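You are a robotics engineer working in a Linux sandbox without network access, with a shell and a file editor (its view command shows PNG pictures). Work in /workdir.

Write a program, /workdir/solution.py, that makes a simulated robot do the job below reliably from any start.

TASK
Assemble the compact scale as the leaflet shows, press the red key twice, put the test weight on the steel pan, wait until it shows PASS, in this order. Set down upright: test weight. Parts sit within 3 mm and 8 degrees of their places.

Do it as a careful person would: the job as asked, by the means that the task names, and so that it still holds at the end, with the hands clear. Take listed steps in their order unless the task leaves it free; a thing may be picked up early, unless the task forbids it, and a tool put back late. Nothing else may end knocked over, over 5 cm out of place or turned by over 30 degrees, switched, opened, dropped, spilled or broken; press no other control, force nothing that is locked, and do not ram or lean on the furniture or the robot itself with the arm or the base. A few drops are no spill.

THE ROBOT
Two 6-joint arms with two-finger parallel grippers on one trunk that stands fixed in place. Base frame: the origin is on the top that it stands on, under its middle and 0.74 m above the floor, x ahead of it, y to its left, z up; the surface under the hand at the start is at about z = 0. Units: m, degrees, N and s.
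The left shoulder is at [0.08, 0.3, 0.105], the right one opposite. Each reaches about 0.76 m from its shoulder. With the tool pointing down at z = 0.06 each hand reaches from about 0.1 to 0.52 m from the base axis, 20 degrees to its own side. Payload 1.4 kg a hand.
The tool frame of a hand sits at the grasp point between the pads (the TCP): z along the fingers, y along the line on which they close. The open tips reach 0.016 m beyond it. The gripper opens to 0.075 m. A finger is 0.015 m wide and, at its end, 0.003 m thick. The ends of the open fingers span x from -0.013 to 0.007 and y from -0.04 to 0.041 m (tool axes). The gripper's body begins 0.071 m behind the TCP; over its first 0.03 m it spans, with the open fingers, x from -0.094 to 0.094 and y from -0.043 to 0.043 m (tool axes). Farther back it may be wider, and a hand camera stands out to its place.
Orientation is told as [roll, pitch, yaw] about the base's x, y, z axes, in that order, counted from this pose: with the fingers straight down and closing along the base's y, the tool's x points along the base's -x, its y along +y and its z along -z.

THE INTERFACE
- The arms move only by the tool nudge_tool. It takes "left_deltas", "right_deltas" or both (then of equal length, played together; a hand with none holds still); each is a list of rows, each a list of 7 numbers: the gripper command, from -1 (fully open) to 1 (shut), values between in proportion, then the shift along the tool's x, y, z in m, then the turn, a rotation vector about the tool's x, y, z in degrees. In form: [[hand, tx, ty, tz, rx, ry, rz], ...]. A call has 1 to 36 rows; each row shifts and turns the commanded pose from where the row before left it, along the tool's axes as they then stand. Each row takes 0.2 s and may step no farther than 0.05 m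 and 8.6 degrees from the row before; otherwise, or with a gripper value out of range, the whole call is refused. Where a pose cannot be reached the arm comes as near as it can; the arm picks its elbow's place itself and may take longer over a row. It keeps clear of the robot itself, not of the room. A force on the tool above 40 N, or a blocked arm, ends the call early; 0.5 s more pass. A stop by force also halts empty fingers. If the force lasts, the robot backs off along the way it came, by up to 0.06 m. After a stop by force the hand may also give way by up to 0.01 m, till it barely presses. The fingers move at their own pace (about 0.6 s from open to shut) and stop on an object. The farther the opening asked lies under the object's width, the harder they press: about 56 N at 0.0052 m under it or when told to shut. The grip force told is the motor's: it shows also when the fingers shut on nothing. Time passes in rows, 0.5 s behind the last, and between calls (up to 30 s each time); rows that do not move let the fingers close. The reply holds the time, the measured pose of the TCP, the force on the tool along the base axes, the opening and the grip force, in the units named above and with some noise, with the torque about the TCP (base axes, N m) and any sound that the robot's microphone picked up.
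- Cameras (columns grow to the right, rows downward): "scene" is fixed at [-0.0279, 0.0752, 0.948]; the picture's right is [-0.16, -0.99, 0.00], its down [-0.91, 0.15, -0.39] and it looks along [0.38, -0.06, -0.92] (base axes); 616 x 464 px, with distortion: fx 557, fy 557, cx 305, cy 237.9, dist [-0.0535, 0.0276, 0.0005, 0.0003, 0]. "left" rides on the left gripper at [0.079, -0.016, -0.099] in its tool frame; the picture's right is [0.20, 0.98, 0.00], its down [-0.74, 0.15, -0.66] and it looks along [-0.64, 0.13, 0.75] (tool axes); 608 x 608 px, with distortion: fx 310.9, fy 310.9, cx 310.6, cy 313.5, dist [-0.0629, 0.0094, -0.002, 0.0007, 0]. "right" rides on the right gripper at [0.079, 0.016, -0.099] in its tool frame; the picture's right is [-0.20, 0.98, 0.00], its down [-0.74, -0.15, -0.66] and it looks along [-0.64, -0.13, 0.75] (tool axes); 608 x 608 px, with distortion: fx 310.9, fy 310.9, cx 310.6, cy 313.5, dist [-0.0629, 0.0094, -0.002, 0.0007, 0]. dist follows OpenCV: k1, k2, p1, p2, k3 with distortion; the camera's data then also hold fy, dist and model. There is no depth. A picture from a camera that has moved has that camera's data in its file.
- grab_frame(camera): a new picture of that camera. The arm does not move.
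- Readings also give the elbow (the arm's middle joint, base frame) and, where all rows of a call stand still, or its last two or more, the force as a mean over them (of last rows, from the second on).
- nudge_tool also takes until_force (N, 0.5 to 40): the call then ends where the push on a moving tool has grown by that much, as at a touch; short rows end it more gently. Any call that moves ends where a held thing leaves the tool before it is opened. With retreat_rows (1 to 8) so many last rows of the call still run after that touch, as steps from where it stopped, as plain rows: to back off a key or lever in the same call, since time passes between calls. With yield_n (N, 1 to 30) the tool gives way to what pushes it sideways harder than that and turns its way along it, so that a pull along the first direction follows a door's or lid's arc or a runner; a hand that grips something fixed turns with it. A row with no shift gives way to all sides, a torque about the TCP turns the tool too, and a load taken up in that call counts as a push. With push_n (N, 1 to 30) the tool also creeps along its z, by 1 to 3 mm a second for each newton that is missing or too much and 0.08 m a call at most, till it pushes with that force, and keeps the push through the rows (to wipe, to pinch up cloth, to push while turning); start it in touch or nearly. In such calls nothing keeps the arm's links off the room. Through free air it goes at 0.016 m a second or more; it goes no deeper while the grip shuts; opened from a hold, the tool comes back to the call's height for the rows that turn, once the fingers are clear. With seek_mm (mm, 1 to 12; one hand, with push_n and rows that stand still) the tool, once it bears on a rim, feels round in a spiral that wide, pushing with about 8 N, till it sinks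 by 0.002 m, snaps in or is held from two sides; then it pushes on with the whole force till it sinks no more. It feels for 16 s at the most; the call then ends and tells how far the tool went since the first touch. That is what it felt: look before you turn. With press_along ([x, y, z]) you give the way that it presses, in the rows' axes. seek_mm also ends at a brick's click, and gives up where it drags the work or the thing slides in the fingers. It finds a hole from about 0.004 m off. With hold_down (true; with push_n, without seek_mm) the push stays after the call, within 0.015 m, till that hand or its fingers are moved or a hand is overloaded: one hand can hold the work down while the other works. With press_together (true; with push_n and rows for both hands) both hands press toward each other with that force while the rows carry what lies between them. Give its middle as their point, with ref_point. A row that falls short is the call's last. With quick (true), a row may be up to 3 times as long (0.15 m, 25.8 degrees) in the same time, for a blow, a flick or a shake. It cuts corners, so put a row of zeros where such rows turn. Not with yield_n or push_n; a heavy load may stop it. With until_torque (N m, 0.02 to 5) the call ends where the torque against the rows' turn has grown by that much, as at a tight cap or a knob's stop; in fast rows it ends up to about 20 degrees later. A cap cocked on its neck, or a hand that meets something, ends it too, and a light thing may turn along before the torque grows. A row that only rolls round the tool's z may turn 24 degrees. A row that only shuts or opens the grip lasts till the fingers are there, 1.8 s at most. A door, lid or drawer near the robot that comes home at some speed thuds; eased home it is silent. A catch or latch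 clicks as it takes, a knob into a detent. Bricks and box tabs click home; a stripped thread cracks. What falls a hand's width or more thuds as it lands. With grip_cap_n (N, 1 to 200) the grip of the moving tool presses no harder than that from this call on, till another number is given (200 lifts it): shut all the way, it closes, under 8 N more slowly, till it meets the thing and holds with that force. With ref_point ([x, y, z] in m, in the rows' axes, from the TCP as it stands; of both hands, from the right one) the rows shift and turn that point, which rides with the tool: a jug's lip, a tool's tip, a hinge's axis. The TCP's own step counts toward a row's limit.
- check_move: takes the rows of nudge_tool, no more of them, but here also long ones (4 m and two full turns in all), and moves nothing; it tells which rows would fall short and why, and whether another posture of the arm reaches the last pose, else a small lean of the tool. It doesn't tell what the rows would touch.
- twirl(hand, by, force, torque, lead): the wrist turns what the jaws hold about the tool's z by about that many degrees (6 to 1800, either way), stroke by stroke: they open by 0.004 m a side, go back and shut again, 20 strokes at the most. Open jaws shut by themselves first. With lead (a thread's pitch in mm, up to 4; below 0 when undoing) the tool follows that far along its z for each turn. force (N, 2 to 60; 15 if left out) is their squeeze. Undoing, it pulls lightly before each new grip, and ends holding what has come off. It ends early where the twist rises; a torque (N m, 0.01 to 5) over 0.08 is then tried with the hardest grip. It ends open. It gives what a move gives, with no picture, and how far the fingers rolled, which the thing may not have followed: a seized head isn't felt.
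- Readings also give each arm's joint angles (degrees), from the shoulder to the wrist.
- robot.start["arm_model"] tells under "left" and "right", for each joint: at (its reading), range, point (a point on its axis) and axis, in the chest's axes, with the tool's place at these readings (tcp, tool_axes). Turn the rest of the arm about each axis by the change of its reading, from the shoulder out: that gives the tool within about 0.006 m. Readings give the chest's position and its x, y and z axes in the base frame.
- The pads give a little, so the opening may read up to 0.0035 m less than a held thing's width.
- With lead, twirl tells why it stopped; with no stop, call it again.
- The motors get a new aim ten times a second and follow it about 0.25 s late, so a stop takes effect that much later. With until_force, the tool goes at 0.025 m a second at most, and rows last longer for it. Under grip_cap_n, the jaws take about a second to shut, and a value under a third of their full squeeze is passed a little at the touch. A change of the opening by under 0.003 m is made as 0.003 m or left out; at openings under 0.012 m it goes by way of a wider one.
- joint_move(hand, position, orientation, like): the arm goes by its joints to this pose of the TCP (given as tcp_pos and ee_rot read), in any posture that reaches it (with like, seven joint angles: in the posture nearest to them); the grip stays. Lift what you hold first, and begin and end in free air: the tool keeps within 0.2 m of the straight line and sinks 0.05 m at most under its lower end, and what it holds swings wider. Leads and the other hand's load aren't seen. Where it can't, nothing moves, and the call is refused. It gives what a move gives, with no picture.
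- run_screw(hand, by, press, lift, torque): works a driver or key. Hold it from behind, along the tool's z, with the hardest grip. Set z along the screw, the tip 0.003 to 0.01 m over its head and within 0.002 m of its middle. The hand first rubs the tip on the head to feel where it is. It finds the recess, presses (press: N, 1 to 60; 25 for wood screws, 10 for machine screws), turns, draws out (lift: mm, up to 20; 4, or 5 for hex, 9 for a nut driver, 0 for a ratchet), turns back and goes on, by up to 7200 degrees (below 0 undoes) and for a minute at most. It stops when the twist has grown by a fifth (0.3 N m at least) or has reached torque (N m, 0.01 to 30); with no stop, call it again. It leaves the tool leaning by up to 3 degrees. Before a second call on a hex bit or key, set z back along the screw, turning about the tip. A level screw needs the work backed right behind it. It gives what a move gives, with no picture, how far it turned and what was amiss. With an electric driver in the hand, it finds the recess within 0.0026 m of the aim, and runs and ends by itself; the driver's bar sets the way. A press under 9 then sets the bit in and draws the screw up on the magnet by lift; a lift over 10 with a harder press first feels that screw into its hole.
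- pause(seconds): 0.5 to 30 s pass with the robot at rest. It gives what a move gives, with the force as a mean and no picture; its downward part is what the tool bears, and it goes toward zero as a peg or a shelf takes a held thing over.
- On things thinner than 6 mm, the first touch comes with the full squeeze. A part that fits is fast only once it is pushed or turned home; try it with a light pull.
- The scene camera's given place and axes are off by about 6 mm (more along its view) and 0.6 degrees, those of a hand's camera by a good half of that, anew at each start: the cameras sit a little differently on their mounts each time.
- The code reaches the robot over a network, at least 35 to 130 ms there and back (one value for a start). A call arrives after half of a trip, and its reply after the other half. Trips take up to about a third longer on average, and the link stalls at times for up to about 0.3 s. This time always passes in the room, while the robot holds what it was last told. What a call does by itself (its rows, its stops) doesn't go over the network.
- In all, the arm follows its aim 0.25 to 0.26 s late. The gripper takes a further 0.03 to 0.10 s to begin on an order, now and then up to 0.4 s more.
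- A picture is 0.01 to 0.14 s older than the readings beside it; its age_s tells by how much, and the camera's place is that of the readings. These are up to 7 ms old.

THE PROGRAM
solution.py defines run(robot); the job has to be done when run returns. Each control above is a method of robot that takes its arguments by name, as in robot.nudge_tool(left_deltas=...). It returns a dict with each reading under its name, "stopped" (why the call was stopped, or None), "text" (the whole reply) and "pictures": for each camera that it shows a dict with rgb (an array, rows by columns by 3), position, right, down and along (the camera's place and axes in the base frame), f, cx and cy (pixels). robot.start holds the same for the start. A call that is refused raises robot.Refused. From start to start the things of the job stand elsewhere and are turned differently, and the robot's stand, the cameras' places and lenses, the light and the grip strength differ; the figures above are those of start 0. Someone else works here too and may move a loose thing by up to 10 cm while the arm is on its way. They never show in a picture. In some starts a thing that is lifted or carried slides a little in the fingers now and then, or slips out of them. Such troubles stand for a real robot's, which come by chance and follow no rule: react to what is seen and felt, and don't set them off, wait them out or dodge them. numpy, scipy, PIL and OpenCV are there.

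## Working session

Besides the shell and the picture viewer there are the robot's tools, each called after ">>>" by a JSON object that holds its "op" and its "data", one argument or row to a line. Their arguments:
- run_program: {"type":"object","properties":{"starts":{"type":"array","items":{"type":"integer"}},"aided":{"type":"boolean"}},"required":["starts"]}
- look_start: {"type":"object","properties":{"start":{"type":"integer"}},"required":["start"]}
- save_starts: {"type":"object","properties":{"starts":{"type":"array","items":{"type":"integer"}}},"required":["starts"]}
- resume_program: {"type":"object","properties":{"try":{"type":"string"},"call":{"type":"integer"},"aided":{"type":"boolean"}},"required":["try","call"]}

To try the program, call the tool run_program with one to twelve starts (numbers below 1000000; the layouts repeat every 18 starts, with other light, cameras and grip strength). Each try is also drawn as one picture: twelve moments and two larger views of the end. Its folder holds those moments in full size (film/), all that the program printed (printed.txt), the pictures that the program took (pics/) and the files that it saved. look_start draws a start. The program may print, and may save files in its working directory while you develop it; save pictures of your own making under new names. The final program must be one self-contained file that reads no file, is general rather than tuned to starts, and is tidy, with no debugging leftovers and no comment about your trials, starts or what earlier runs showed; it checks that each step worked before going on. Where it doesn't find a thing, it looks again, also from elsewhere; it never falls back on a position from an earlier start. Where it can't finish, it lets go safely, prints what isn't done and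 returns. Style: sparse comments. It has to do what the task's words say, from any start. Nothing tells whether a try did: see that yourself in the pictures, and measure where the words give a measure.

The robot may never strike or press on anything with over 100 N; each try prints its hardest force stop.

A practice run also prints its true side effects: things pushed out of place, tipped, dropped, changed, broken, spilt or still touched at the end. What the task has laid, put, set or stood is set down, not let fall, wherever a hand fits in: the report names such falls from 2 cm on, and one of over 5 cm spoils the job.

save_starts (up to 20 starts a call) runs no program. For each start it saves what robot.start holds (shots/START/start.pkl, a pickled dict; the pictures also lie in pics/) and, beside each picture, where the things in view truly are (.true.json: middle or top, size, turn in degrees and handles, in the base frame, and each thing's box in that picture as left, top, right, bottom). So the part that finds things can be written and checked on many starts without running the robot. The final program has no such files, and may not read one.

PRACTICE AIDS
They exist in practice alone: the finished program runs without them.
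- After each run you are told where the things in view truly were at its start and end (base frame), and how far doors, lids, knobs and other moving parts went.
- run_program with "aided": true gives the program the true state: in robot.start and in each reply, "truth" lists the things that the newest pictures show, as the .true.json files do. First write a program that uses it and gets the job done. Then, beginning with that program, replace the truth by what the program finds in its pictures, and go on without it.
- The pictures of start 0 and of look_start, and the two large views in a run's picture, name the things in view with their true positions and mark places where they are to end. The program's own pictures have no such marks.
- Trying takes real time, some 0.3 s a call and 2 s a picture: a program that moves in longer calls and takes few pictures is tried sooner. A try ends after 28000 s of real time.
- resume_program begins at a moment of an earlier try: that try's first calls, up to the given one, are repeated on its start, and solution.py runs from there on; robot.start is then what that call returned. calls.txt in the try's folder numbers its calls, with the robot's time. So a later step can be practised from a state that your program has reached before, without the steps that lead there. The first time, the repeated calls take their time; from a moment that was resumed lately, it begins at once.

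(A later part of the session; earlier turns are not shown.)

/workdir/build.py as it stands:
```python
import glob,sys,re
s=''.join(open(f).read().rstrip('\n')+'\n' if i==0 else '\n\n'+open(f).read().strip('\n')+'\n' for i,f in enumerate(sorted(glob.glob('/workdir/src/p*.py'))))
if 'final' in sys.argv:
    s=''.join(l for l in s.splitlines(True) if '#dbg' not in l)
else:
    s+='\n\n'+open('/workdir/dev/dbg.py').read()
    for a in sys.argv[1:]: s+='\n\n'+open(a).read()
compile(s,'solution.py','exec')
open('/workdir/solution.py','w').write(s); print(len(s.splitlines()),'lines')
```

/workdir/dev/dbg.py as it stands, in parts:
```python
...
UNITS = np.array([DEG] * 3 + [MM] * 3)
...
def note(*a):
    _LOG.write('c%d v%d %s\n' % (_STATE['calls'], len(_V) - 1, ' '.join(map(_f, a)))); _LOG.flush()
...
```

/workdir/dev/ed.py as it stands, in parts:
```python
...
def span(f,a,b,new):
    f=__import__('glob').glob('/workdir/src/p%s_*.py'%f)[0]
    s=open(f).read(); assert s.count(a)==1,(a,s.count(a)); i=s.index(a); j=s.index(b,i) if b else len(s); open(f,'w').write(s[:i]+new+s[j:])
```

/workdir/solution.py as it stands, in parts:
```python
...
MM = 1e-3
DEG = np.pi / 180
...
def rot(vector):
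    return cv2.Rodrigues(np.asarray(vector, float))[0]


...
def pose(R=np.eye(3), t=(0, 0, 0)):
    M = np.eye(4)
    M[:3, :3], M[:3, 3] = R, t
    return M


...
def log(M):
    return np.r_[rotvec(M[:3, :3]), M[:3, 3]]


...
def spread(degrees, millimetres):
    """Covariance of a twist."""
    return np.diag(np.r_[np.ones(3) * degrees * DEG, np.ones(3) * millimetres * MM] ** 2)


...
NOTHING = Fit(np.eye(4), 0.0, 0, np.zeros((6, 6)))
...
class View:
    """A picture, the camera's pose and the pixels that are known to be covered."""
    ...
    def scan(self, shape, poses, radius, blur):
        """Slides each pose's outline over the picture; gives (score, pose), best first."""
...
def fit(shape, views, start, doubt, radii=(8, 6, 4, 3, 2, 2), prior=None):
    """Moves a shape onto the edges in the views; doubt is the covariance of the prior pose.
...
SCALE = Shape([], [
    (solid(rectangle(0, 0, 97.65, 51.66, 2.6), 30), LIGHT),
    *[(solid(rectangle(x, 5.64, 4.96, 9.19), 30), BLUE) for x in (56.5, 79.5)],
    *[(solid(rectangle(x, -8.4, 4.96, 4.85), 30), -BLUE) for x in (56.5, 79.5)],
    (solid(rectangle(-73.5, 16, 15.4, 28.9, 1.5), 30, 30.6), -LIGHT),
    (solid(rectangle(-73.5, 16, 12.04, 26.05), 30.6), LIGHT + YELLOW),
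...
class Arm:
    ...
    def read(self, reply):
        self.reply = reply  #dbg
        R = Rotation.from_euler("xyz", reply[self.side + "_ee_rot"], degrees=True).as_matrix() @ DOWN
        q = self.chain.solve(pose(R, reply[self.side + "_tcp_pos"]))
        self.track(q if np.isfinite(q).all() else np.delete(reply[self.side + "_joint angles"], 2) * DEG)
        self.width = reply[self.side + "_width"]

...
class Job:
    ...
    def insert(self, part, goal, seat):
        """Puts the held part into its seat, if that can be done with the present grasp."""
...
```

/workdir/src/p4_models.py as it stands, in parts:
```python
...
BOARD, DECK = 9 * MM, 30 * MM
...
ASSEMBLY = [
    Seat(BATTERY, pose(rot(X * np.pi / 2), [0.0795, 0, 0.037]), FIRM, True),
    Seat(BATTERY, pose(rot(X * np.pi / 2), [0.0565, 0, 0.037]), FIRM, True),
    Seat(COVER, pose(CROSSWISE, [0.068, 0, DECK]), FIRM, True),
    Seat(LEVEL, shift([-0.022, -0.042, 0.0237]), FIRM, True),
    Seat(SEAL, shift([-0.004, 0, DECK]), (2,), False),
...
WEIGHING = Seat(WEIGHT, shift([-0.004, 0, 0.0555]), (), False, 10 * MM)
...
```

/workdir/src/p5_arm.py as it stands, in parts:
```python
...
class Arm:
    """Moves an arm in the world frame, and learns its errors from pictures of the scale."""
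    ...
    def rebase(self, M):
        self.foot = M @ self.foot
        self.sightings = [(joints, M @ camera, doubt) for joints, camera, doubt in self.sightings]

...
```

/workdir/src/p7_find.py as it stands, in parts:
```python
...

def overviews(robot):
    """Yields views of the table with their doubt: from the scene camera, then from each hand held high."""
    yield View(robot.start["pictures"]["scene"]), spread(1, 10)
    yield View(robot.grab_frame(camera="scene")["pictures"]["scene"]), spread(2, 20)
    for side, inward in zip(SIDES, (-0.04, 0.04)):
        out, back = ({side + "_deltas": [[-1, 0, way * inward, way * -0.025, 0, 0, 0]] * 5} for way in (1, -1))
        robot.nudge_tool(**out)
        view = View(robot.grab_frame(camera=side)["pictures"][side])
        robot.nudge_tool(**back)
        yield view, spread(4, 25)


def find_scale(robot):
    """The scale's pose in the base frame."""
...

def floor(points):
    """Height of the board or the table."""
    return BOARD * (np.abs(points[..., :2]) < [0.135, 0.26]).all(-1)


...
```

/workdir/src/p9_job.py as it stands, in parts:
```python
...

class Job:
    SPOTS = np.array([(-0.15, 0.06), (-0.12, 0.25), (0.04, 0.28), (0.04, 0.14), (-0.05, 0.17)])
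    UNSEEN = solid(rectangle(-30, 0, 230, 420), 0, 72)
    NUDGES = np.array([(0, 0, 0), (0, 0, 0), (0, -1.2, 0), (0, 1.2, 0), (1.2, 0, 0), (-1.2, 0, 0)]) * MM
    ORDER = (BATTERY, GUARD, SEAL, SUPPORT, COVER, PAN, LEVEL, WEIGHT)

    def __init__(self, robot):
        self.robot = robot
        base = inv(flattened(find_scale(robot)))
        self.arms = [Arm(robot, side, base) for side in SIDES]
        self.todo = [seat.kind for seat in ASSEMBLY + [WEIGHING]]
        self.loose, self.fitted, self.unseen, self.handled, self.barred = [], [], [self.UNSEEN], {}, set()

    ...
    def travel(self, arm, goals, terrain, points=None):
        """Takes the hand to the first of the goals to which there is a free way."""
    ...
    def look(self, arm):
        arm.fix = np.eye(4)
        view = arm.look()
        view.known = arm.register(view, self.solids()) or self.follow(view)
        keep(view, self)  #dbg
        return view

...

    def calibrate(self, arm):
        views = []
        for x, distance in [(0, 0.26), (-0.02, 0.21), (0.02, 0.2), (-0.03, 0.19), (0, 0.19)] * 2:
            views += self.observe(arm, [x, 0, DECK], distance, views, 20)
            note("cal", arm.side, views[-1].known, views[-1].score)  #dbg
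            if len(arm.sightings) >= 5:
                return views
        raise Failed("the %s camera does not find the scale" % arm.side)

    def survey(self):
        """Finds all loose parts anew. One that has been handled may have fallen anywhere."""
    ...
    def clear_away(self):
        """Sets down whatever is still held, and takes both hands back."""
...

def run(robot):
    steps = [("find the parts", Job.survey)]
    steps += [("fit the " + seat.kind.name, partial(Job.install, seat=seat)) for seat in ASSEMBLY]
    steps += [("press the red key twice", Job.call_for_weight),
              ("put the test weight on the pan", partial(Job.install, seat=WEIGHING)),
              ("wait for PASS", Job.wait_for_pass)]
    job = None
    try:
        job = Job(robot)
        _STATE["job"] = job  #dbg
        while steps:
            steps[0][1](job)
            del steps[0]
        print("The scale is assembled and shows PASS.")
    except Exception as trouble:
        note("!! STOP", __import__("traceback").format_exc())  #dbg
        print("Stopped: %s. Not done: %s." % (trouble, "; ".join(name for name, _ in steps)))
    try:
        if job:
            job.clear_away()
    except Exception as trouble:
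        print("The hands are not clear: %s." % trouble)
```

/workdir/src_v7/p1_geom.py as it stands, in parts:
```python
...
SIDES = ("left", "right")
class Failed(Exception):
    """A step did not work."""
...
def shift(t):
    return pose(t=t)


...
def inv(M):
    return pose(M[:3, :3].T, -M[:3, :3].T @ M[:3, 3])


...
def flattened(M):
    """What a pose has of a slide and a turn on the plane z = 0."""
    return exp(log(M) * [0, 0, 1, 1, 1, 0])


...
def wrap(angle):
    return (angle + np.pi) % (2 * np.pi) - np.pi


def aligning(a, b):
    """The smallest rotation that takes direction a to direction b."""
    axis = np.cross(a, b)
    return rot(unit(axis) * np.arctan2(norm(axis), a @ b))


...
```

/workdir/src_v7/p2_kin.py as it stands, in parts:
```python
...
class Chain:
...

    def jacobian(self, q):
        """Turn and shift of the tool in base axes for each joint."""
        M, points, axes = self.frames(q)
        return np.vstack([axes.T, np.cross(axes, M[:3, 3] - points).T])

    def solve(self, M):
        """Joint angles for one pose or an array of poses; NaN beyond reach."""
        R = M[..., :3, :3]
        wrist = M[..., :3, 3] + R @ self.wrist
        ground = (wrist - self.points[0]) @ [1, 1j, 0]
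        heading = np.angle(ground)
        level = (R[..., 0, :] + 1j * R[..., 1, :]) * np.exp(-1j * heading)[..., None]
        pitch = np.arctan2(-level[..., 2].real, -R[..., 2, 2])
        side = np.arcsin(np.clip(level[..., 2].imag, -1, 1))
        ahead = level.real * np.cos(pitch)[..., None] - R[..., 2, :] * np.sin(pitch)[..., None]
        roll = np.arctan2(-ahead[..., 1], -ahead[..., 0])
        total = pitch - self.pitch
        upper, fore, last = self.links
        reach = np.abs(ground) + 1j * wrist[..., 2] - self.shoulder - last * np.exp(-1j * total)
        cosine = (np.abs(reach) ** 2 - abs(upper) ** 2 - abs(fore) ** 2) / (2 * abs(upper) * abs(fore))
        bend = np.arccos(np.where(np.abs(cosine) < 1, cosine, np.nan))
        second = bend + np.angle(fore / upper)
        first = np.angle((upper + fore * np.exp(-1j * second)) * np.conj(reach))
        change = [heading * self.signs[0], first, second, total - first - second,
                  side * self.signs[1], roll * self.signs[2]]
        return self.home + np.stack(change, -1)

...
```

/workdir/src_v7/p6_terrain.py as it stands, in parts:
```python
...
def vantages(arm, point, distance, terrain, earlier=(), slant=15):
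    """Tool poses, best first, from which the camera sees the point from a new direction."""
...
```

```bash
cd /workdir; python3 build.py final; cat > dev/ov.py <<'EOF'
import sys,pickle,time
sys.path.insert(0,'/workdir')
from solution import *
true={68:(.368,-.098),75:(.318,.052),79:(.368,-.048)}
for s in true:
    L=pickle.load(open(f'/workdir/runs/048_start{s}/ov.pkl','rb'))
    ims=[]
    for d,doubt in L:
        view=View.__new__(View); view.__dict__.update(d)
        t=time.time()
        poses = [pose(rot(Z * yaw * DEG), [x, y, 0]) for x in (0.28, 0.38) for y in (-0.15, 0, 0.15) for yaw in (-4, 0, 4)]
        sc=view.scan(SCALE, poses, 45, 1.5)[:3]
        found = max((fit(SCALE, [view], M, doubt, (4, 3, 3, 2, 2)) for _, M in sc), key=merit, default=NOTHING)
        print(s, true[s], round(found.score,2), found.count, np.round(log(found.pose)/np.array([DEG]*3+[MM]*3),1), [round(a,2) for a,_ in sc], round(time.time()-t,1))
        ims.append(cv2.resize(view.image.astype(np.uint8)[...,::-1],(500,500)))
    cv2.imwrite(f'/workdir/v/ov{s}.png',np.hstack(ims[1:]))
EOF
python3 dev/ov.py
```

```text
1847 lines
68 (0.368, -0.098) 0.99 168 [ -0.4   0.   -0.4 368.5 -98.6   3.5] [np.float64(0.6), np.float64(0.57), np.float64(0.56)] 1.1
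68 (0.368, -0.098) 0.99 168 [-3.00e-01 -2.00e-01  1.00e-01  3.69e+02 -9.86e+01  3.10e+00] [np.float64(0.6), np.float64(0.57), np.float64(0.56)] 1.0
68 (0.368, -0.098) 0.15 51 [ -2.8  -0.7   6.5 395.7  22.8   3.2] [np.float64(0.22), np.float64(0.19), np.float64(0.17)] 0.8
68 (0.368, -0.098) 0.64 29 [ -0.8   1.7   2.9 356.8 -13.7   2. ] [np.float64(0.85), np.float64(0.73), np.float64(0.58)] 0.6
75 (0.318, 0.052) 0.99 283 [ 3.000e-01  1.000e-01 -1.000e-01  3.127e+02  5.550e+01  9.600e+00] [np.float64(0.7), np.float64(0.7), np.float64(0.55)] 1.1
75 (0.318, 0.052) 0.99 284 [  0.4   0.6   0.  312.   55.4  11.6] [np.float64(0.7), np.float64(0.7), np.float64(0.55)] 1.2
75 (0.318, 0.052) 0.35 29 [  0.6   1.4   2.1 295.   14.4   3.8] [np.float64(0.67), np.float64(0.61), np.float64(0.55)] 0.7
75 (0.318, 0.052) 0.13 16 [ -1.7   0.7  -2.5 391.  -13.5  -6.1] [np.float64(0.29), np.float64(0.27), np.float64(0.26)] 0.6
79 (0.368, -0.048) 1.0 277 [-1.000e-01  1.000e-01 -5.000e-01  3.763e+02 -5.040e+01  8.400e+00] [np.float64(0.78), np.float64(0.52), np.float64(0.52)] 1.2
79 (0.368, -0.048) 1.0 278 [-1.000e-01  3.000e-01 -5.000e-01  3.757e+02 -5.040e+01  9.900e+00] [np.float64(0.78), np.float64(0.51), np.float64(0.51)] 1.2
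79 (0.368, -0.048) 0.2 10 [  0.    1.    1.3 265.3  10.8   1.1] [np.float64(0.29), np.float64(0.24), np.float64(0.23)] 0.9
79 (0.368, -0.048) 0.4 50 [ 1.000e-01  3.000e-01 -4.000e-01  3.467e+02 -4.810e+01  2.740e+01] [np.float64(0.8), np.float64(0.76), np.float64(0.69)] 0.5
```

View /workdir/v/ov79.png

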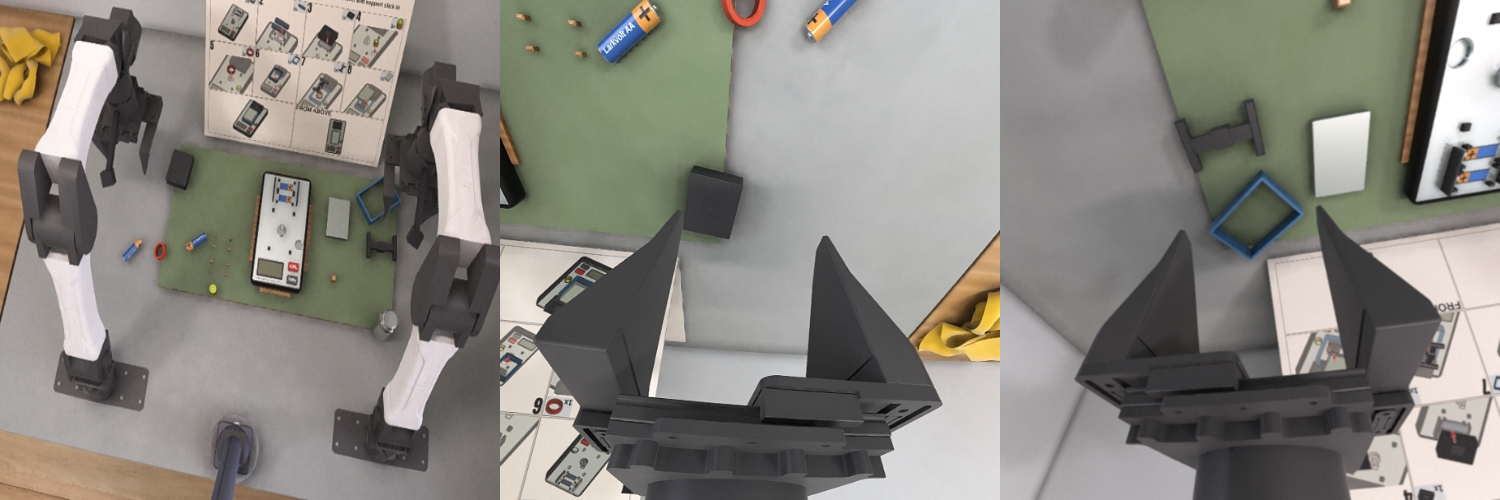

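View /workdir/v/ov68.png

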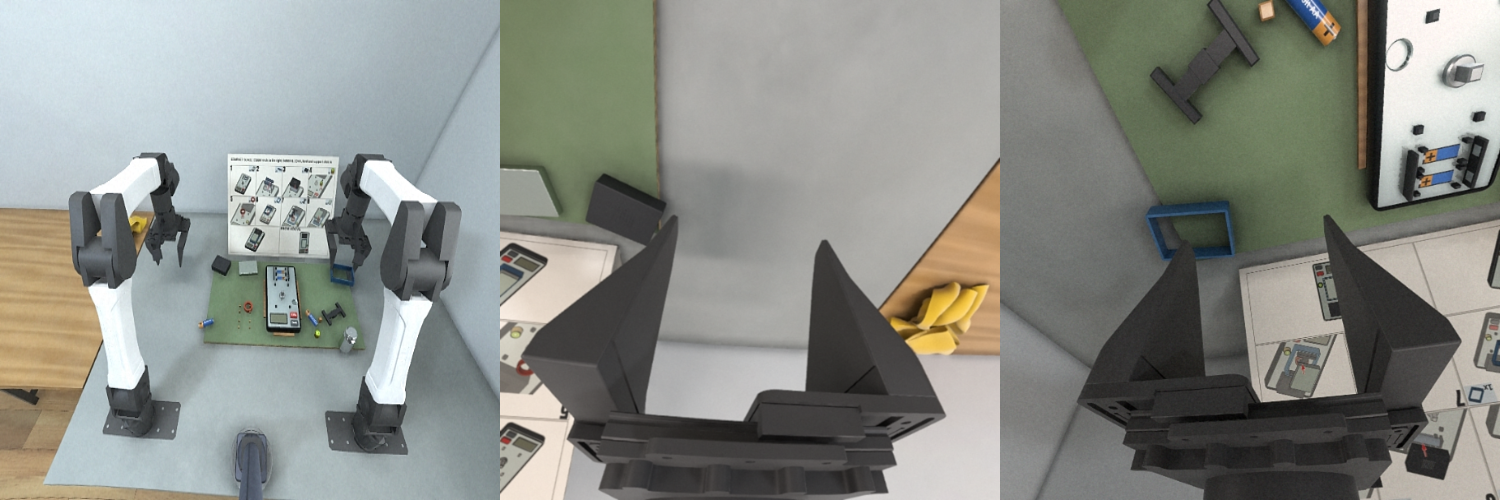

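```bash
cd /workdir; python3 - <<'EOF'
import pickle,numpy as np
for s in (68,75,79):
    L=pickle.load(open(f'/workdir/runs/048_start{s}/ov.pkl','rb'))
    for d,_ in L[2:]: print(s, np.round(d['pose'][:3,3],3), np.round(d['pose'][:3,2],2))
EOF
cat runs/048_start79/calls.txt | cut -c1-260; cat runs/048_start79/printed.txt | head
```

```text
68 [0.319 0.222 0.249] [ 0.64  0.13 -0.76]
68 [ 0.324 -0.24   0.245] [ 0.63 -0.13 -0.77]
75 [0.32  0.228 0.248] [ 0.63  0.13 -0.76]
75 [ 0.321 -0.24   0.247] [ 0.63 -0.13 -0.77]
79 [0.32  0.219 0.248] [ 0.64  0.13 -0.76]
79 [ 0.323 -0.24   0.246] [ 0.62 -0.13 -0.77]
1 0.1 s grab_frame
2 1.2 s nudge_tool
3 1.2 s grab_frame
4 2.8 s nudge_tool
5 3.8 s nudge_tool
6 3.9 s grab_frame
7 5.5 s nudge_tool
calls 7 views 0 t 5.5 real 7
```

```bash
cd /workdir; grep -h " scale " runs/*/log.txt | awk '{print $4,$5,$9,$10,$11}' | sort -n | head -8; echo; grep -h " scale " runs/*/log.txt | awk '{print $5}' | sort -n | head -3;  grep -h " scale " runs/*/log.txt | awk '{print $9}' | sort -n | sed -n '1p;$p'; grep -h " scale " runs/*/log.txt | awk '{print $10}' | sort -n | sed -n '1p;$p'; grep -h " scale " runs/*/log.txt | wc -l; cat dev/ed.py
```

```text
0.99 168 368.5 -98.6 3.5]
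0.99 283 312.7 55.5 9.6]
1.00 277 376.3 -50.4 8.4]

168
277
283
312.7
376.3
-98.6
55.5
3
def sub(f,a,b,n=1):
    f=f if '/' in f else __import__('glob').glob('/workdir/src/p%s_*.py'%f)[0]
    s=open(f).read(); assert s.count(a)>=1,(f,a); assert n==0 or s.count(a)==n,(f,a,s.count(a)); open(f,'w').write(s.replace(a,b))
def span(f,a,b,new):
    f=__import__('glob').glob('/workdir/src/p%s_*.py'%f)[0]
    s=open(f).read(); assert s.count(a)==1,(a,s.count(a)); i=s.index(a); j=s.index(b,i) if b else len(s); open(f,'w').write(s[:i]+new+s[j:])
```

```bash
cd /workdir; cat > dev/sc.py <<'EOF'
import sys,pickle,glob,json
sys.path.insert(0,'/workdir')
from solution import *
poses = [pose(rot(Z * yaw * DEG), [x, y, 0]) for x in (0.28, 0.38) for y in (-0.15, 0, 0.15) for yaw in (-4, 0, 4)]
for f in sorted(glob.glob('/workdir/shots/*/start.pkl'),key=lambda f:int(f.split('/')[-2])):
    st=pickle.load(open(f,'rb'))
    view=View(st['pictures']['scene'])
    sc=view.scan(SCALE, poses, 45, 1.5)[:3]
    found = max((fit(SCALE, [view], M, spread(1,10), (4, 3, 3, 2, 2)) for _, M in sc), key=merit, default=NOTHING)
    print(f.split('/')[-2], round(found.score,2), found.count, np.round(found.pose[:3,3]/MM), round(log(found.pose)[2]/DEG,1))
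EOF
python3 dev/sc.py
```

```text
0 0.98 275 [370.  14.   9.] 0.1
1 1.0 280 [321.   2.   4.] -0.3
2 1.0 284 [371. -47.  -1.] -0.6
3 0.98 273 [323.  48.   8.] -1.2
4 0.99 260 [365.   6.   6.] -0.2
5 0.99 280 [327. -19.   7.] 0.0
6 1.0 292 [322.   9.   4.] -0.3
7 0.99 245 [358. -49.   6.] 0.4
8 1.0 280 [325.  -7.   4.] -0.1
9 0.92 200 [366.  60.   8.] 0.5
10 0.99 269 [372.  51.   8.] 0.5
11 0.99 265 [366. -51.   4.] 0.1
12 1.0 251 [327.  -7.   7.] -0.2
13 1.0 251 [306.  43.   2.] -0.4
14 1.0 268 [ 363. -100.  -13.] -0.1
15 1.0 246 [369. -44.   2.] 0.5
16 1.0 286 [326.  12.   4.] -0.0
17 1.0 294 [357.  -1.   8.] -0.3
48 1.0 272 [304.   3.  -7.] -0.7
53 1.0 280 [372.   5.   1.] -0.6
```

```bash
cd /workdir; cp -r src src_v8; python3 - <<'EOF'
import sys; sys.path.insert(0,'dev'); from ed import *
span('7','def overviews(robot):','def floor(points):','''def find_scale(view, doubt):
    """The scale's pose in a view of the table, or None; it is sought all over the space between the arms."""
    poses = [pose(rot(Z * yaw * DEG), [x, y, 0])
             for x in (-0.02, 0.06) for y in np.linspace(-0.16, 0.16, 5) for yaw in (-4, 0, 4)]
    fits = [fit(SCALE, [view], M, doubt, radii) for _, M in view.scan(SCALE, poses, 45, 1.5)[:3]
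            for radii in ((4, 3, 3, 2, 2), (12, 10, 8, 6, 6, 4, 4, 3, 2, 2))]
    found = max(fits, key=merit, default=NOTHING)
    note("scale", found.score, found.count, log(found.pose) / UNITS)  #dbg
    return found.pose if found.score > 0.7 and found.count > 80 else None


''')
sub('9','''        base = inv(flattened(find_scale(robot)))
        self.arms = [Arm(robot, side, base) for side in SIDES]
''','''        self.arms = [Arm(robot, side, shift(-self.AHEAD)) for side in SIDES]
''')
sub('9','''class Job:
''','''class Job:
    # Until the scale is found, the world frame lies this far ahead of the robot.
    AHEAD = 0.31 * X
''')
sub('9','''    def calibrate(self, arm):
''','''    def overviews(self):
        """Yields views of the table with their doubt: from the scene camera, then from each hand held high."""
        for again in range(2):
            view = View((self.robot.grab_frame(camera="scene") if again else self.robot.start)["pictures"]["scene"])
            view.pose = shift(-self.AHEAD) @ view.pose
            yield view, spread(1, 10)
        for y, (arm, sign) in itertools.product((0.03, 0.1), zip(self.arms, (1, -1))):
            terrain = self.terrain()
            if self.travel(arm, vantages(arm, np.array([0.02, sign * y, DECK]), 0.28, terrain), terrain):
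                yield arm.look(), spread(4, 25)

    def locate(self):
        """Lays the world frame under the scale."""
        for view, doubt in self.overviews():
            M = find_scale(view, doubt)
            if M is not None:
                for arm in self.arms:
                    arm.rebase(inv(flattened(M)))
                return
        raise Failed("the scale is not to be seen")

    def calibrate(self, arm):
''')
span('9','def run(robot):',None,'''def run(robot):
    job = Job(robot)
    _STATE["job"] = job  #dbg
    steps = [("find the scale", job.locate), ("find the parts", job.survey)]
    steps += [("fit the " + seat.kind.name, partial(job.install, seat)) for seat in ASSEMBLY]
    steps += [("press the red key twice", job.call_for_weight),
              ("put the test weight on the pan", partial(job.install, WEIGHING)),
              ("wait for PASS", job.wait_for_pass)]
    try:
        while steps:
            steps[0][1]()
            del steps[0]
        print("The scale is assembled and shows PASS.")
    except Exception as trouble:
        note("!! STOP", __import__("traceback").format_exc())  #dbg
        print("Stopped: %s. Not done: %s." % (trouble, "; ".join(name for name, _ in steps)))
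    try:
        job.clear_away()
    except Exception as trouble:
        print("The hands are not clear: %s." % trouble)
''')
span('2','    def jacobian(self, q):','    def solve(self, M):','')
EOF
grep -n "wrap(\|prior\|jacobian" src/*.py
cat > dev/e_noscene.py <<'EOF'
_ov = Job.overviews
def _skip(self):
    for k, (v, d) in enumerate(_ov(self)):
        if k >= 2:
            cv2.imwrite('ov%d.png' % k, v.image.astype(np.uint8)[..., ::-1])
            yield v, d
Job.overviews = _skip
def _run(robot):
    job = _STATE["job"] = Job(robot)
    job.locate()
    for arm in job.arms: print(arm.side, np.round(inv(arm.base)[:3, 3] / MM), np.round(log(arm.base)[:3] / DEG, 1))
    job.survey()
    for arm in job.arms: print(arm.side, np.round(inv(arm.base)[:3, 3] / MM), np.round(log(arm.base)[:3] / DEG, 1))
    print([p.kind.name for p in job.loose])
    job.clear_away()
EOF
python3 build.py dev/e_noscene.py
```

```text
src/p1_geom.py:86:def wrap(angle):
src/p3_vision.py:190:def fit(shape, views, start, doubt, radii=(8, 6, 4, 3, 2, 2), prior=None):
src/p3_vision.py:191:    """Moves a shape onto the edges in the views; doubt is the covariance of the prior pose.
src/p3_vision.py:195:    M, prior, count = start, start if prior is None else prior, len(views)
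src/p3_vision.py:210:        pull, d = stiffness @ np.r_[log(inv(M) @ prior), -shifts.ravel()], np.zeros(len(stiffness))
1954 lines
```

```bash
cd /workdir; python3 - <<'EOF'
import sys; sys.path.insert(0,'dev'); from ed import *
span('1','def wrap(angle):','def aligning(a, b):','')
sub('3','radii=(8, 6, 4, 3, 2, 2), prior=None):','radii=(8, 6, 4, 3, 2, 2)):')
sub('3','doubt is the covariance of the prior pose.','doubt is the covariance of the pose it starts from.')
sub('3','    M, prior, count = start, start if prior is None else prior, len(views)\n','    M, count = start, len(views)\n')
sub('3','log(inv(M) @ prior)','log(inv(M) @ start)')
EOF
python3 build.py dev/e_noscene.py
```

```text
1950 lines
```

>>> {"op": "run_program", "data": {
  "starts": [68,75,9],
  "aided": true
}}

```text
start 68: the program ran to its end; ended at 146 s after 77 calls; force stops 0; side effects: none; picture: runs/049_start68/film.png
truly, at the start (base frame, m): dust seal middle [0.335, 0.021, 0.014], turned 56.0 degrees; steel pan middle [0.47, 0.027, 0.014], turned 6.0 degrees; pan guard middle [0.456, -0.336, 0.018], turned -10.0 degrees; penlight battery middle [0.308, -0.195, 0.016], turned 37.0 degrees; penlight battery middle [0.279, 0.16, 0.016], turned 110.0 degrees; battery cover middle [0.474, 0.133, 0.018], turned -112.0 degrees; bubble level middle [0.262, -0.206, 0.017], turned 88.0 degrees; pan support middle [0.322, -0.273, 0.016], turned -154.0 degrees; red key middle [0.305, -0.132, 0.031], slid to -0.0 (shut 0.0, open 0.002); test weight middle [0.239, -0.291, 0.042], turned -99.0 degrees; steel pan top [0.47, 0.027, 0.019], turned 6.0 degrees; compact scale middle [0.368, -0.098, 0.03], turned -90.0 degrees; grey key middle [0.282, -0.132, 0.031],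 slid to -0.0 (shut 0.0, open 0.002); scale job board middle [0.368, -0.098, 0.012], turned -90.0 degrees; leaflet middle [0.628, -0.098, 0.133], turned -90.0 degrees; duster middle [0.618, 0.602, 0.021], its own corners [[0.557, 0.575, 0.001], [0.523, 0.651, 0.004], [0.632, 0.551, 0.042], [0.673, 0.518, 0.001]], 21% lying open
truly, at the end (base frame, m): dust seal middle [0.335, 0.021, 0.014], turned 56.0 degrees; steel pan middle [0.47, 0.027, 0.014], turned 6.0 degrees; pan guard middle [0.456, -0.336, 0.018], turned -10.0 degrees; penlight battery middle [0.308, -0.195, 0.016], turned 37.0 degrees; penlight battery middle [0.279, 0.16, 0.016], turned 110.0 degrees; battery cover middle [0.474, 0.133, 0.018], turned -112.0 degrees; bubble level middle [0.262, -0.206, 0.017], turned 88.0 degrees; pan support middle [0.322, -0.273, 0.016], turned -154.0 degrees; red key middle [0.305, -0.132, 0.031], slid to -0.0 (shut 0.0, open 0.002); test weight middle [0.239, -0.291, 0.042], turned -99.0 degrees; steel pan top [0.47, 0.027, 0.019], turned 6.0 degrees; compact scale middle [0.368, -0.098, 0.03], turned -90.0 degrees; grey key middle [0.282, -0.132, 0.031], slid to -0.0 (shut 0.0, open 0.002); scale job board middle [0.368, -0.098, 0.012], turned -90.0 degrees; leaflet middle [0.628, -0.098, 0.133], turned -90.0 degrees; duster middle [0.618, 0.602, 0.021], its own corners [[0.557, 0.575, 0.001], [0.523, 0.651, 0.004], [0.632, 0.551, 0.042], [0.673, 0.518, 0.001]], 21% lying open
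truly, parts that move: red key slides from 0 (shut) to 2 (open) mm: -0 at the start, -0 to -0 on the way, -0 at the end; grey key slides from 0 (shut) to 2 (open) mm: -0 at the start, -0 to -0 on the way, -0 at the end
left [ 370. -104.    0.] [ 0.   0.  -2.1]
right [ 370. -104.    0.] [ 0.   0.  -2.1]
left [368. -90.  -8.] [-0.1 -1.3 -1. ]
right [368. -95.  -1.] [-0.  -0.4 -0.4]
['battery', 'battery', 'pan guard', 'dust seal', 'pan support', 'battery cover', 'steel pan', 'bubble level', 'test weight']
calls 77 views 20 t 145.9 real 165

start 75: the program ran to its end; ended at 136 s after 69 calls; force stops 0; side effects: none; picture: runs/049_start75/film.png
truly, at the start (base frame, m): dust seal middle [0.218, 0.199, 0.014], turned -97.0 degrees; steel pan middle [0.363, -0.073, 0.014], turned -90.0 degrees; pan guard middle [0.4, -0.21, 0.018], turned -65.0 degrees; penlight battery middle [0.119, 0.13, 0.007], turned -85.0 degrees; penlight battery middle [0.3, 0.308, 0.016], turned -135.0 degrees; battery cover middle [0.433, 0.185, 0.018], turned 15.0 degrees; bubble level middle [0.227, 0.278, 0.017], turned 95.0 degrees; pan support middle [0.193, -0.05, 0.016], turned 95.0 degrees; red key middle [0.255, 0.018, 0.031], slid to -0.0 (shut 0.0, open 0.002); test weight middle [0.189, -0.143, 0.042], turned -116.0 degrees; steel pan top [0.363, -0.073, 0.019], turned -90.0 degrees; compact scale middle [0.318, 0.052, 0.03], turned -90.0 degrees; scale job board middle [0.318, 0.052, 0.012], turned -90.0 degrees; leaflet middle [0.584, 0.043, 0.133], turned -89.0 degrees; grey key middle [0.232, 0.018, 0.031], slid to -0.0 (shut 0.0, open 0.002)
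truly, at the end (base frame, m): dust seal middle [0.218, 0.199, 0.014], turned -97.0 degrees; steel pan middle [0.363, -0.073, 0.014], turned -90.0 degrees; pan guard middle [0.4, -0.21, 0.018], turned -65.0 degrees; penlight battery middle [0.119, 0.13, 0.007], turned -85.0 degrees; penlight battery middle [0.3, 0.308, 0.016], turned -135.0 degrees; battery cover middle [0.433, 0.185, 0.018], turned 15.0 degrees; bubble level middle [0.227, 0.278, 0.017], turned 95.0 degrees; pan support middle [0.193, -0.05, 0.016], turned 95.0 degrees; red key middle [0.255, 0.018, 0.031], slid to -0.0 (shut 0.0, open 0.002); test weight middle [0.189, -0.143, 0.042], turned -116.0 degrees; steel pan top [0.363, -0.073, 0.019], turned -90.0 degrees; compact scale middle [0.318, 0.052, 0.03], turned -90.0 degrees; scale job board middle [0.318, 0.052, 0.012], turned -90.0 degrees; leaflet middle [0.584, 0.043, 0.133], turned -89.0 degrees; grey key middle [0.232, 0.018, 0.031], slid to -0.0 (shut 0.0, open 0.002)
truly, parts that move: red key slides from 0 (shut) to 2 (open) mm: -0 at the start, -0 to -0 on the way, -0 at the end; grey key slides from 0 (shut) to 2 (open) mm: -0 at the start, -0 to -0 on the way, -0 at the end
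left [316.  61.   0.] [ 0.   0.  -1.3]
right [316.  61.   0.] [ 0.   0.  -1.3]
left [324.  53.  -6.] [ 0.1 -1.4  0. ]
right [310.  51.   3.] [-0.3 -0.6 -0. ]
['battery', 'battery', 'pan guard', 'dust seal', 'pan support', 'battery cover', 'steel pan', 'bubble level', 'test weight']
calls 69 views 20 t 135.6 real 156

start 9: the program ran to its end; ended at 146 s after 70 calls; force stops 0; side effects: none; picture: runs/049_start9/film.png
truly, at the start (base frame, m): dust seal middle [0.246, 0.242, 0.014], turned -40.0 degrees; steel pan middle [0.413, -0.073, 0.014], turned -90.0 degrees; pan guard middle [0.456, -0.16, 0.018], turned 146.0 degrees; penlight battery middle [0.254, 0.178, 0.016], turned 57.0 degrees; penlight battery middle [0.369, 0.19, 0.016], turned -35.0 degrees; battery cover middle [0.478, 0.272, 0.018], turned -133.0 degrees; bubble level middle [0.242, 0.1, 0.017], turned 172.0 degrees; pan support middle [0.247, -0.08, 0.016], turned -124.0 degrees; red key middle [0.305, 0.018, 0.031], slid to -0.0 (shut 0.0, open 0.002); test weight middle [0.363, -0.193, 0.042], turned -145.0 degrees; steel pan top [0.413, -0.073, 0.019], turned -90.0 degrees; compact scale middle [0.368, 0.052, 0.03], turned -90.0 degrees; scale job board middle [0.368, 0.052, 0.012], turned -90.0 degrees; grey key middle [0.282, 0.018, 0.031], slid to -0.0 (shut 0.0, open 0.002); leaflet middle [0.628, 0.052, 0.133], turned -90.0 degrees
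truly, at the end (base frame, m): dust seal middle [0.246, 0.242, 0.014], turned -40.0 degrees; steel pan middle [0.413, -0.073, 0.014], turned -90.0 degrees; pan guard middle [0.456, -0.16, 0.018], turned 146.0 degrees; penlight battery middle [0.254, 0.178, 0.016], turned 57.0 degrees; penlight battery middle [0.369, 0.19, 0.016], turned -35.0 degrees; battery cover middle [0.478, 0.272, 0.018], turned -133.0 degrees; bubble level middle [0.242, 0.1, 0.017], turned 172.0 degrees; pan support middle [0.247, -0.08, 0.016], turned -124.0 degrees; red key middle [0.305, 0.018, 0.031], slid to -0.0 (shut 0.0, open 0.002); test weight middle [0.363, -0.193, 0.042], turned -145.0 degrees; steel pan top [0.413, -0.073, 0.019], turned -90.0 degrees; compact scale middle [0.368, 0.052, 0.03], turned -90.0 degrees; scale job board middle [0.368, 0.052, 0.012], turned -90.0 degrees; grey key middle [0.282, 0.018, 0.031], slid to -0.0 (shut 0.0, open 0.002); leaflet middle [0.628, 0.052, 0.133], turned -90.0 degrees
truly, parts that move: red key slides from 0 (shut) to 2 (open) mm: -0 at the start, -0 to -0 on the way, -0 at the end; grey key slides from 0 (shut) to 2 (open) mm: -0 at the start, -0 to -0 on the way, -0 at the end
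left [366.  33.   0.] [ 0.  0. -0.]
right [366.  33.   0.] [ 0.  0. -0.]
left [355.  55.  -4.] [-0.1 -0.8 -0.3]
right [356.  53.   4.] [-0.3 -0.3 -0.1]
['battery', 'battery', 'pan guard', 'dust seal', 'pan support', 'battery cover', 'steel pan', 'bubble level', 'test weight']
calls 70 views 20 t 145.9 real 163
```

```bash
cd /workdir; python3 build.py final; awk 'length>120{print FILENAME": "FNR": "length}' solution.py | wc -l; awk 'length>120{print FNR": "$0}' solution.py; grep -n "note(\|_STATE\|UNITS\|versus\|keep(view\|mark(view\|\.reply\|view.score" solution.py
```

```text
1846 lines
16
444:     def __init__(self, name, shape, holds, turns, force=40, give=0.0, body=None, rests=("standing",), least=0.55, weight=0.0):
523:     holds(X, 49, (0, 0, 8), (*PITCHES, *STEEP)) + holds(X, 49, (0, 0, 9.5), PITCHES, 1.0) + holds(Y, 72, (0, 0, 6), WIDE, ROUGH),
662:             count = int(max(*norm(d[:, 3:]) / 0.032, *norm(d[:, :3]) / (6.5 * DEG), *np.abs(goal - q) / (6 * DEG)) / pace) + 1
720:         """Goes straight from stop to stop. Joints that have to move are led by their friction, the others left slack."""
724:             way += [self.target(start @ exp(share * d)) for share in np.linspace(0, 1, int(norm(d[3:]) / 0.008) + 2)[1:]]
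855:     cost = np.maximum(0, 1 - margin / 10) + (margin < 4) + np.maximum(0, 2.2 - stretch / 30) + np.maximum(0, across - 0.13) / 0.03
1074:                 results += tried(measure, restings(kind, shift(middle) @ turn(Z * quarter * np.pi / 2) @ shift(-middle) @ seen))
1087:         poses = [pose(lean @ flat[:3, :3]) @ shift(-kind.middle) for lean in leanings((7, 14, 22, 31, 41, 52, 65, 80), 45)]
1254:         return Shape([(corners - share * np.outer(corners @ across, across), colour) for corners, colour in self.kind.shape.solids])
1261:         return fit(self.squashed(), [view], shift(-lower * Z) @ self.arm.tool @ inv(self.taken), about @ doubt @ about.T)
1493:             slid = max((part.in_hand(view, uprights, lower) for lower in np.arange(5 * MM, 6 * MM + height / 3, 7 * MM)), key=merit)
1589:                 options = [grasp_costs(arm, kind, shift(lift * Z) @ goal, terrain, part.grasp[None], np.array([part.width]), REACHING)
1621:             if seen and max(norm(off[:2]) / (1.5 * MM), -off[2] / (3.5 * MM), norm(turned) / (2 * DEG * leeway)) < leeway:
1716:         options = [(step, part) for part in self.loose if part.kind is seat.kind for step in itertools.islice(moves(part), 1)]
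1737:         narrow, wide = (terrain.gaps(arm.tool[None], skin(part.width + spare, arm.side))[0, 1] for spare in (LEAVING, REACHING))
1798:         """Presses the red key until the display asks for the test weight, which takes two presses from a plain reading."""
794:        view.score = found.score
```

```bash
cd /workdir; cat > dev/lint.py <<'EOF'
import ast,sys,collections,builtins
src=open('/workdir/solution.py').read(); t=ast.parse(src)
loads=collections.Counter(); attrs=collections.Counter()
for n in ast.walk(t):
    if isinstance(n,ast.Name) and isinstance(n.ctx,ast.Load): loads[n.id]+=1
    if isinstance(n,ast.Attribute) and isinstance(n.ctx,ast.Load): attrs[n.attr]+=1
defined=set(dir(builtins))
for n in t.body:
    names=[]
    if isinstance(n,(ast.FunctionDef,ast.ClassDef)): names=[n.name]
    elif isinstance(n,ast.Assign): names=[x.id for tg in n.targets for x in ast.walk(tg) if isinstance(x,ast.Name)]
    elif isinstance(n,(ast.Import,ast.ImportFrom)): names=[(a.asname or a.name).split('.')[0] for a in n.names]
    for a in names:
        defined.add(a)
        if not loads[a] and a!='run': print('unused global',a)
    if isinstance(n,ast.ClassDef):
        for m in n.body:
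            ms=[m.name] if isinstance(m,ast.FunctionDef) else [x.id for tg in m.targets for x in ast.walk(tg) if isinstance(x,ast.Name)] if isinstance(m,ast.Assign) else []
            for a in ms:
                if not attrs[a] and not a.startswith('__'): print('unused member',n.name,a)
for n in ast.walk(t):
    if isinstance(n,ast.Attribute) and isinstance(n.ctx,ast.Store) and not attrs[n.attr]: print('attr never read',n.attr,n.lineno)
def funcs(body):
    for n in body:
        if isinstance(n,ast.FunctionDef): yield n
        elif isinstance(n,ast.ClassDef): yield from funcs(n.body)
for f in funcs(t.body):
    st=set(); ld=set()
    for n in ast.walk(f):
        if isinstance(n,ast.Name): (ld if isinstance(n.ctx,ast.Load) else st).add(n.id)
        if isinstance(n,ast.arg): st.add(n.arg)
        if isinstance(n,ast.FunctionDef) and n is not f: st.add(n.name)
        if isinstance(n,ast.ExceptHandler) and n.name: st.add(n.name)
    for a in st-ld-{'_','self'}: print('unused local',f.name,a)
    for a in ld-st-defined: print('UNDEFINED',f.name,a)
EOF
python3 dev/lint.py
```

```text
unused local aim attempt
```

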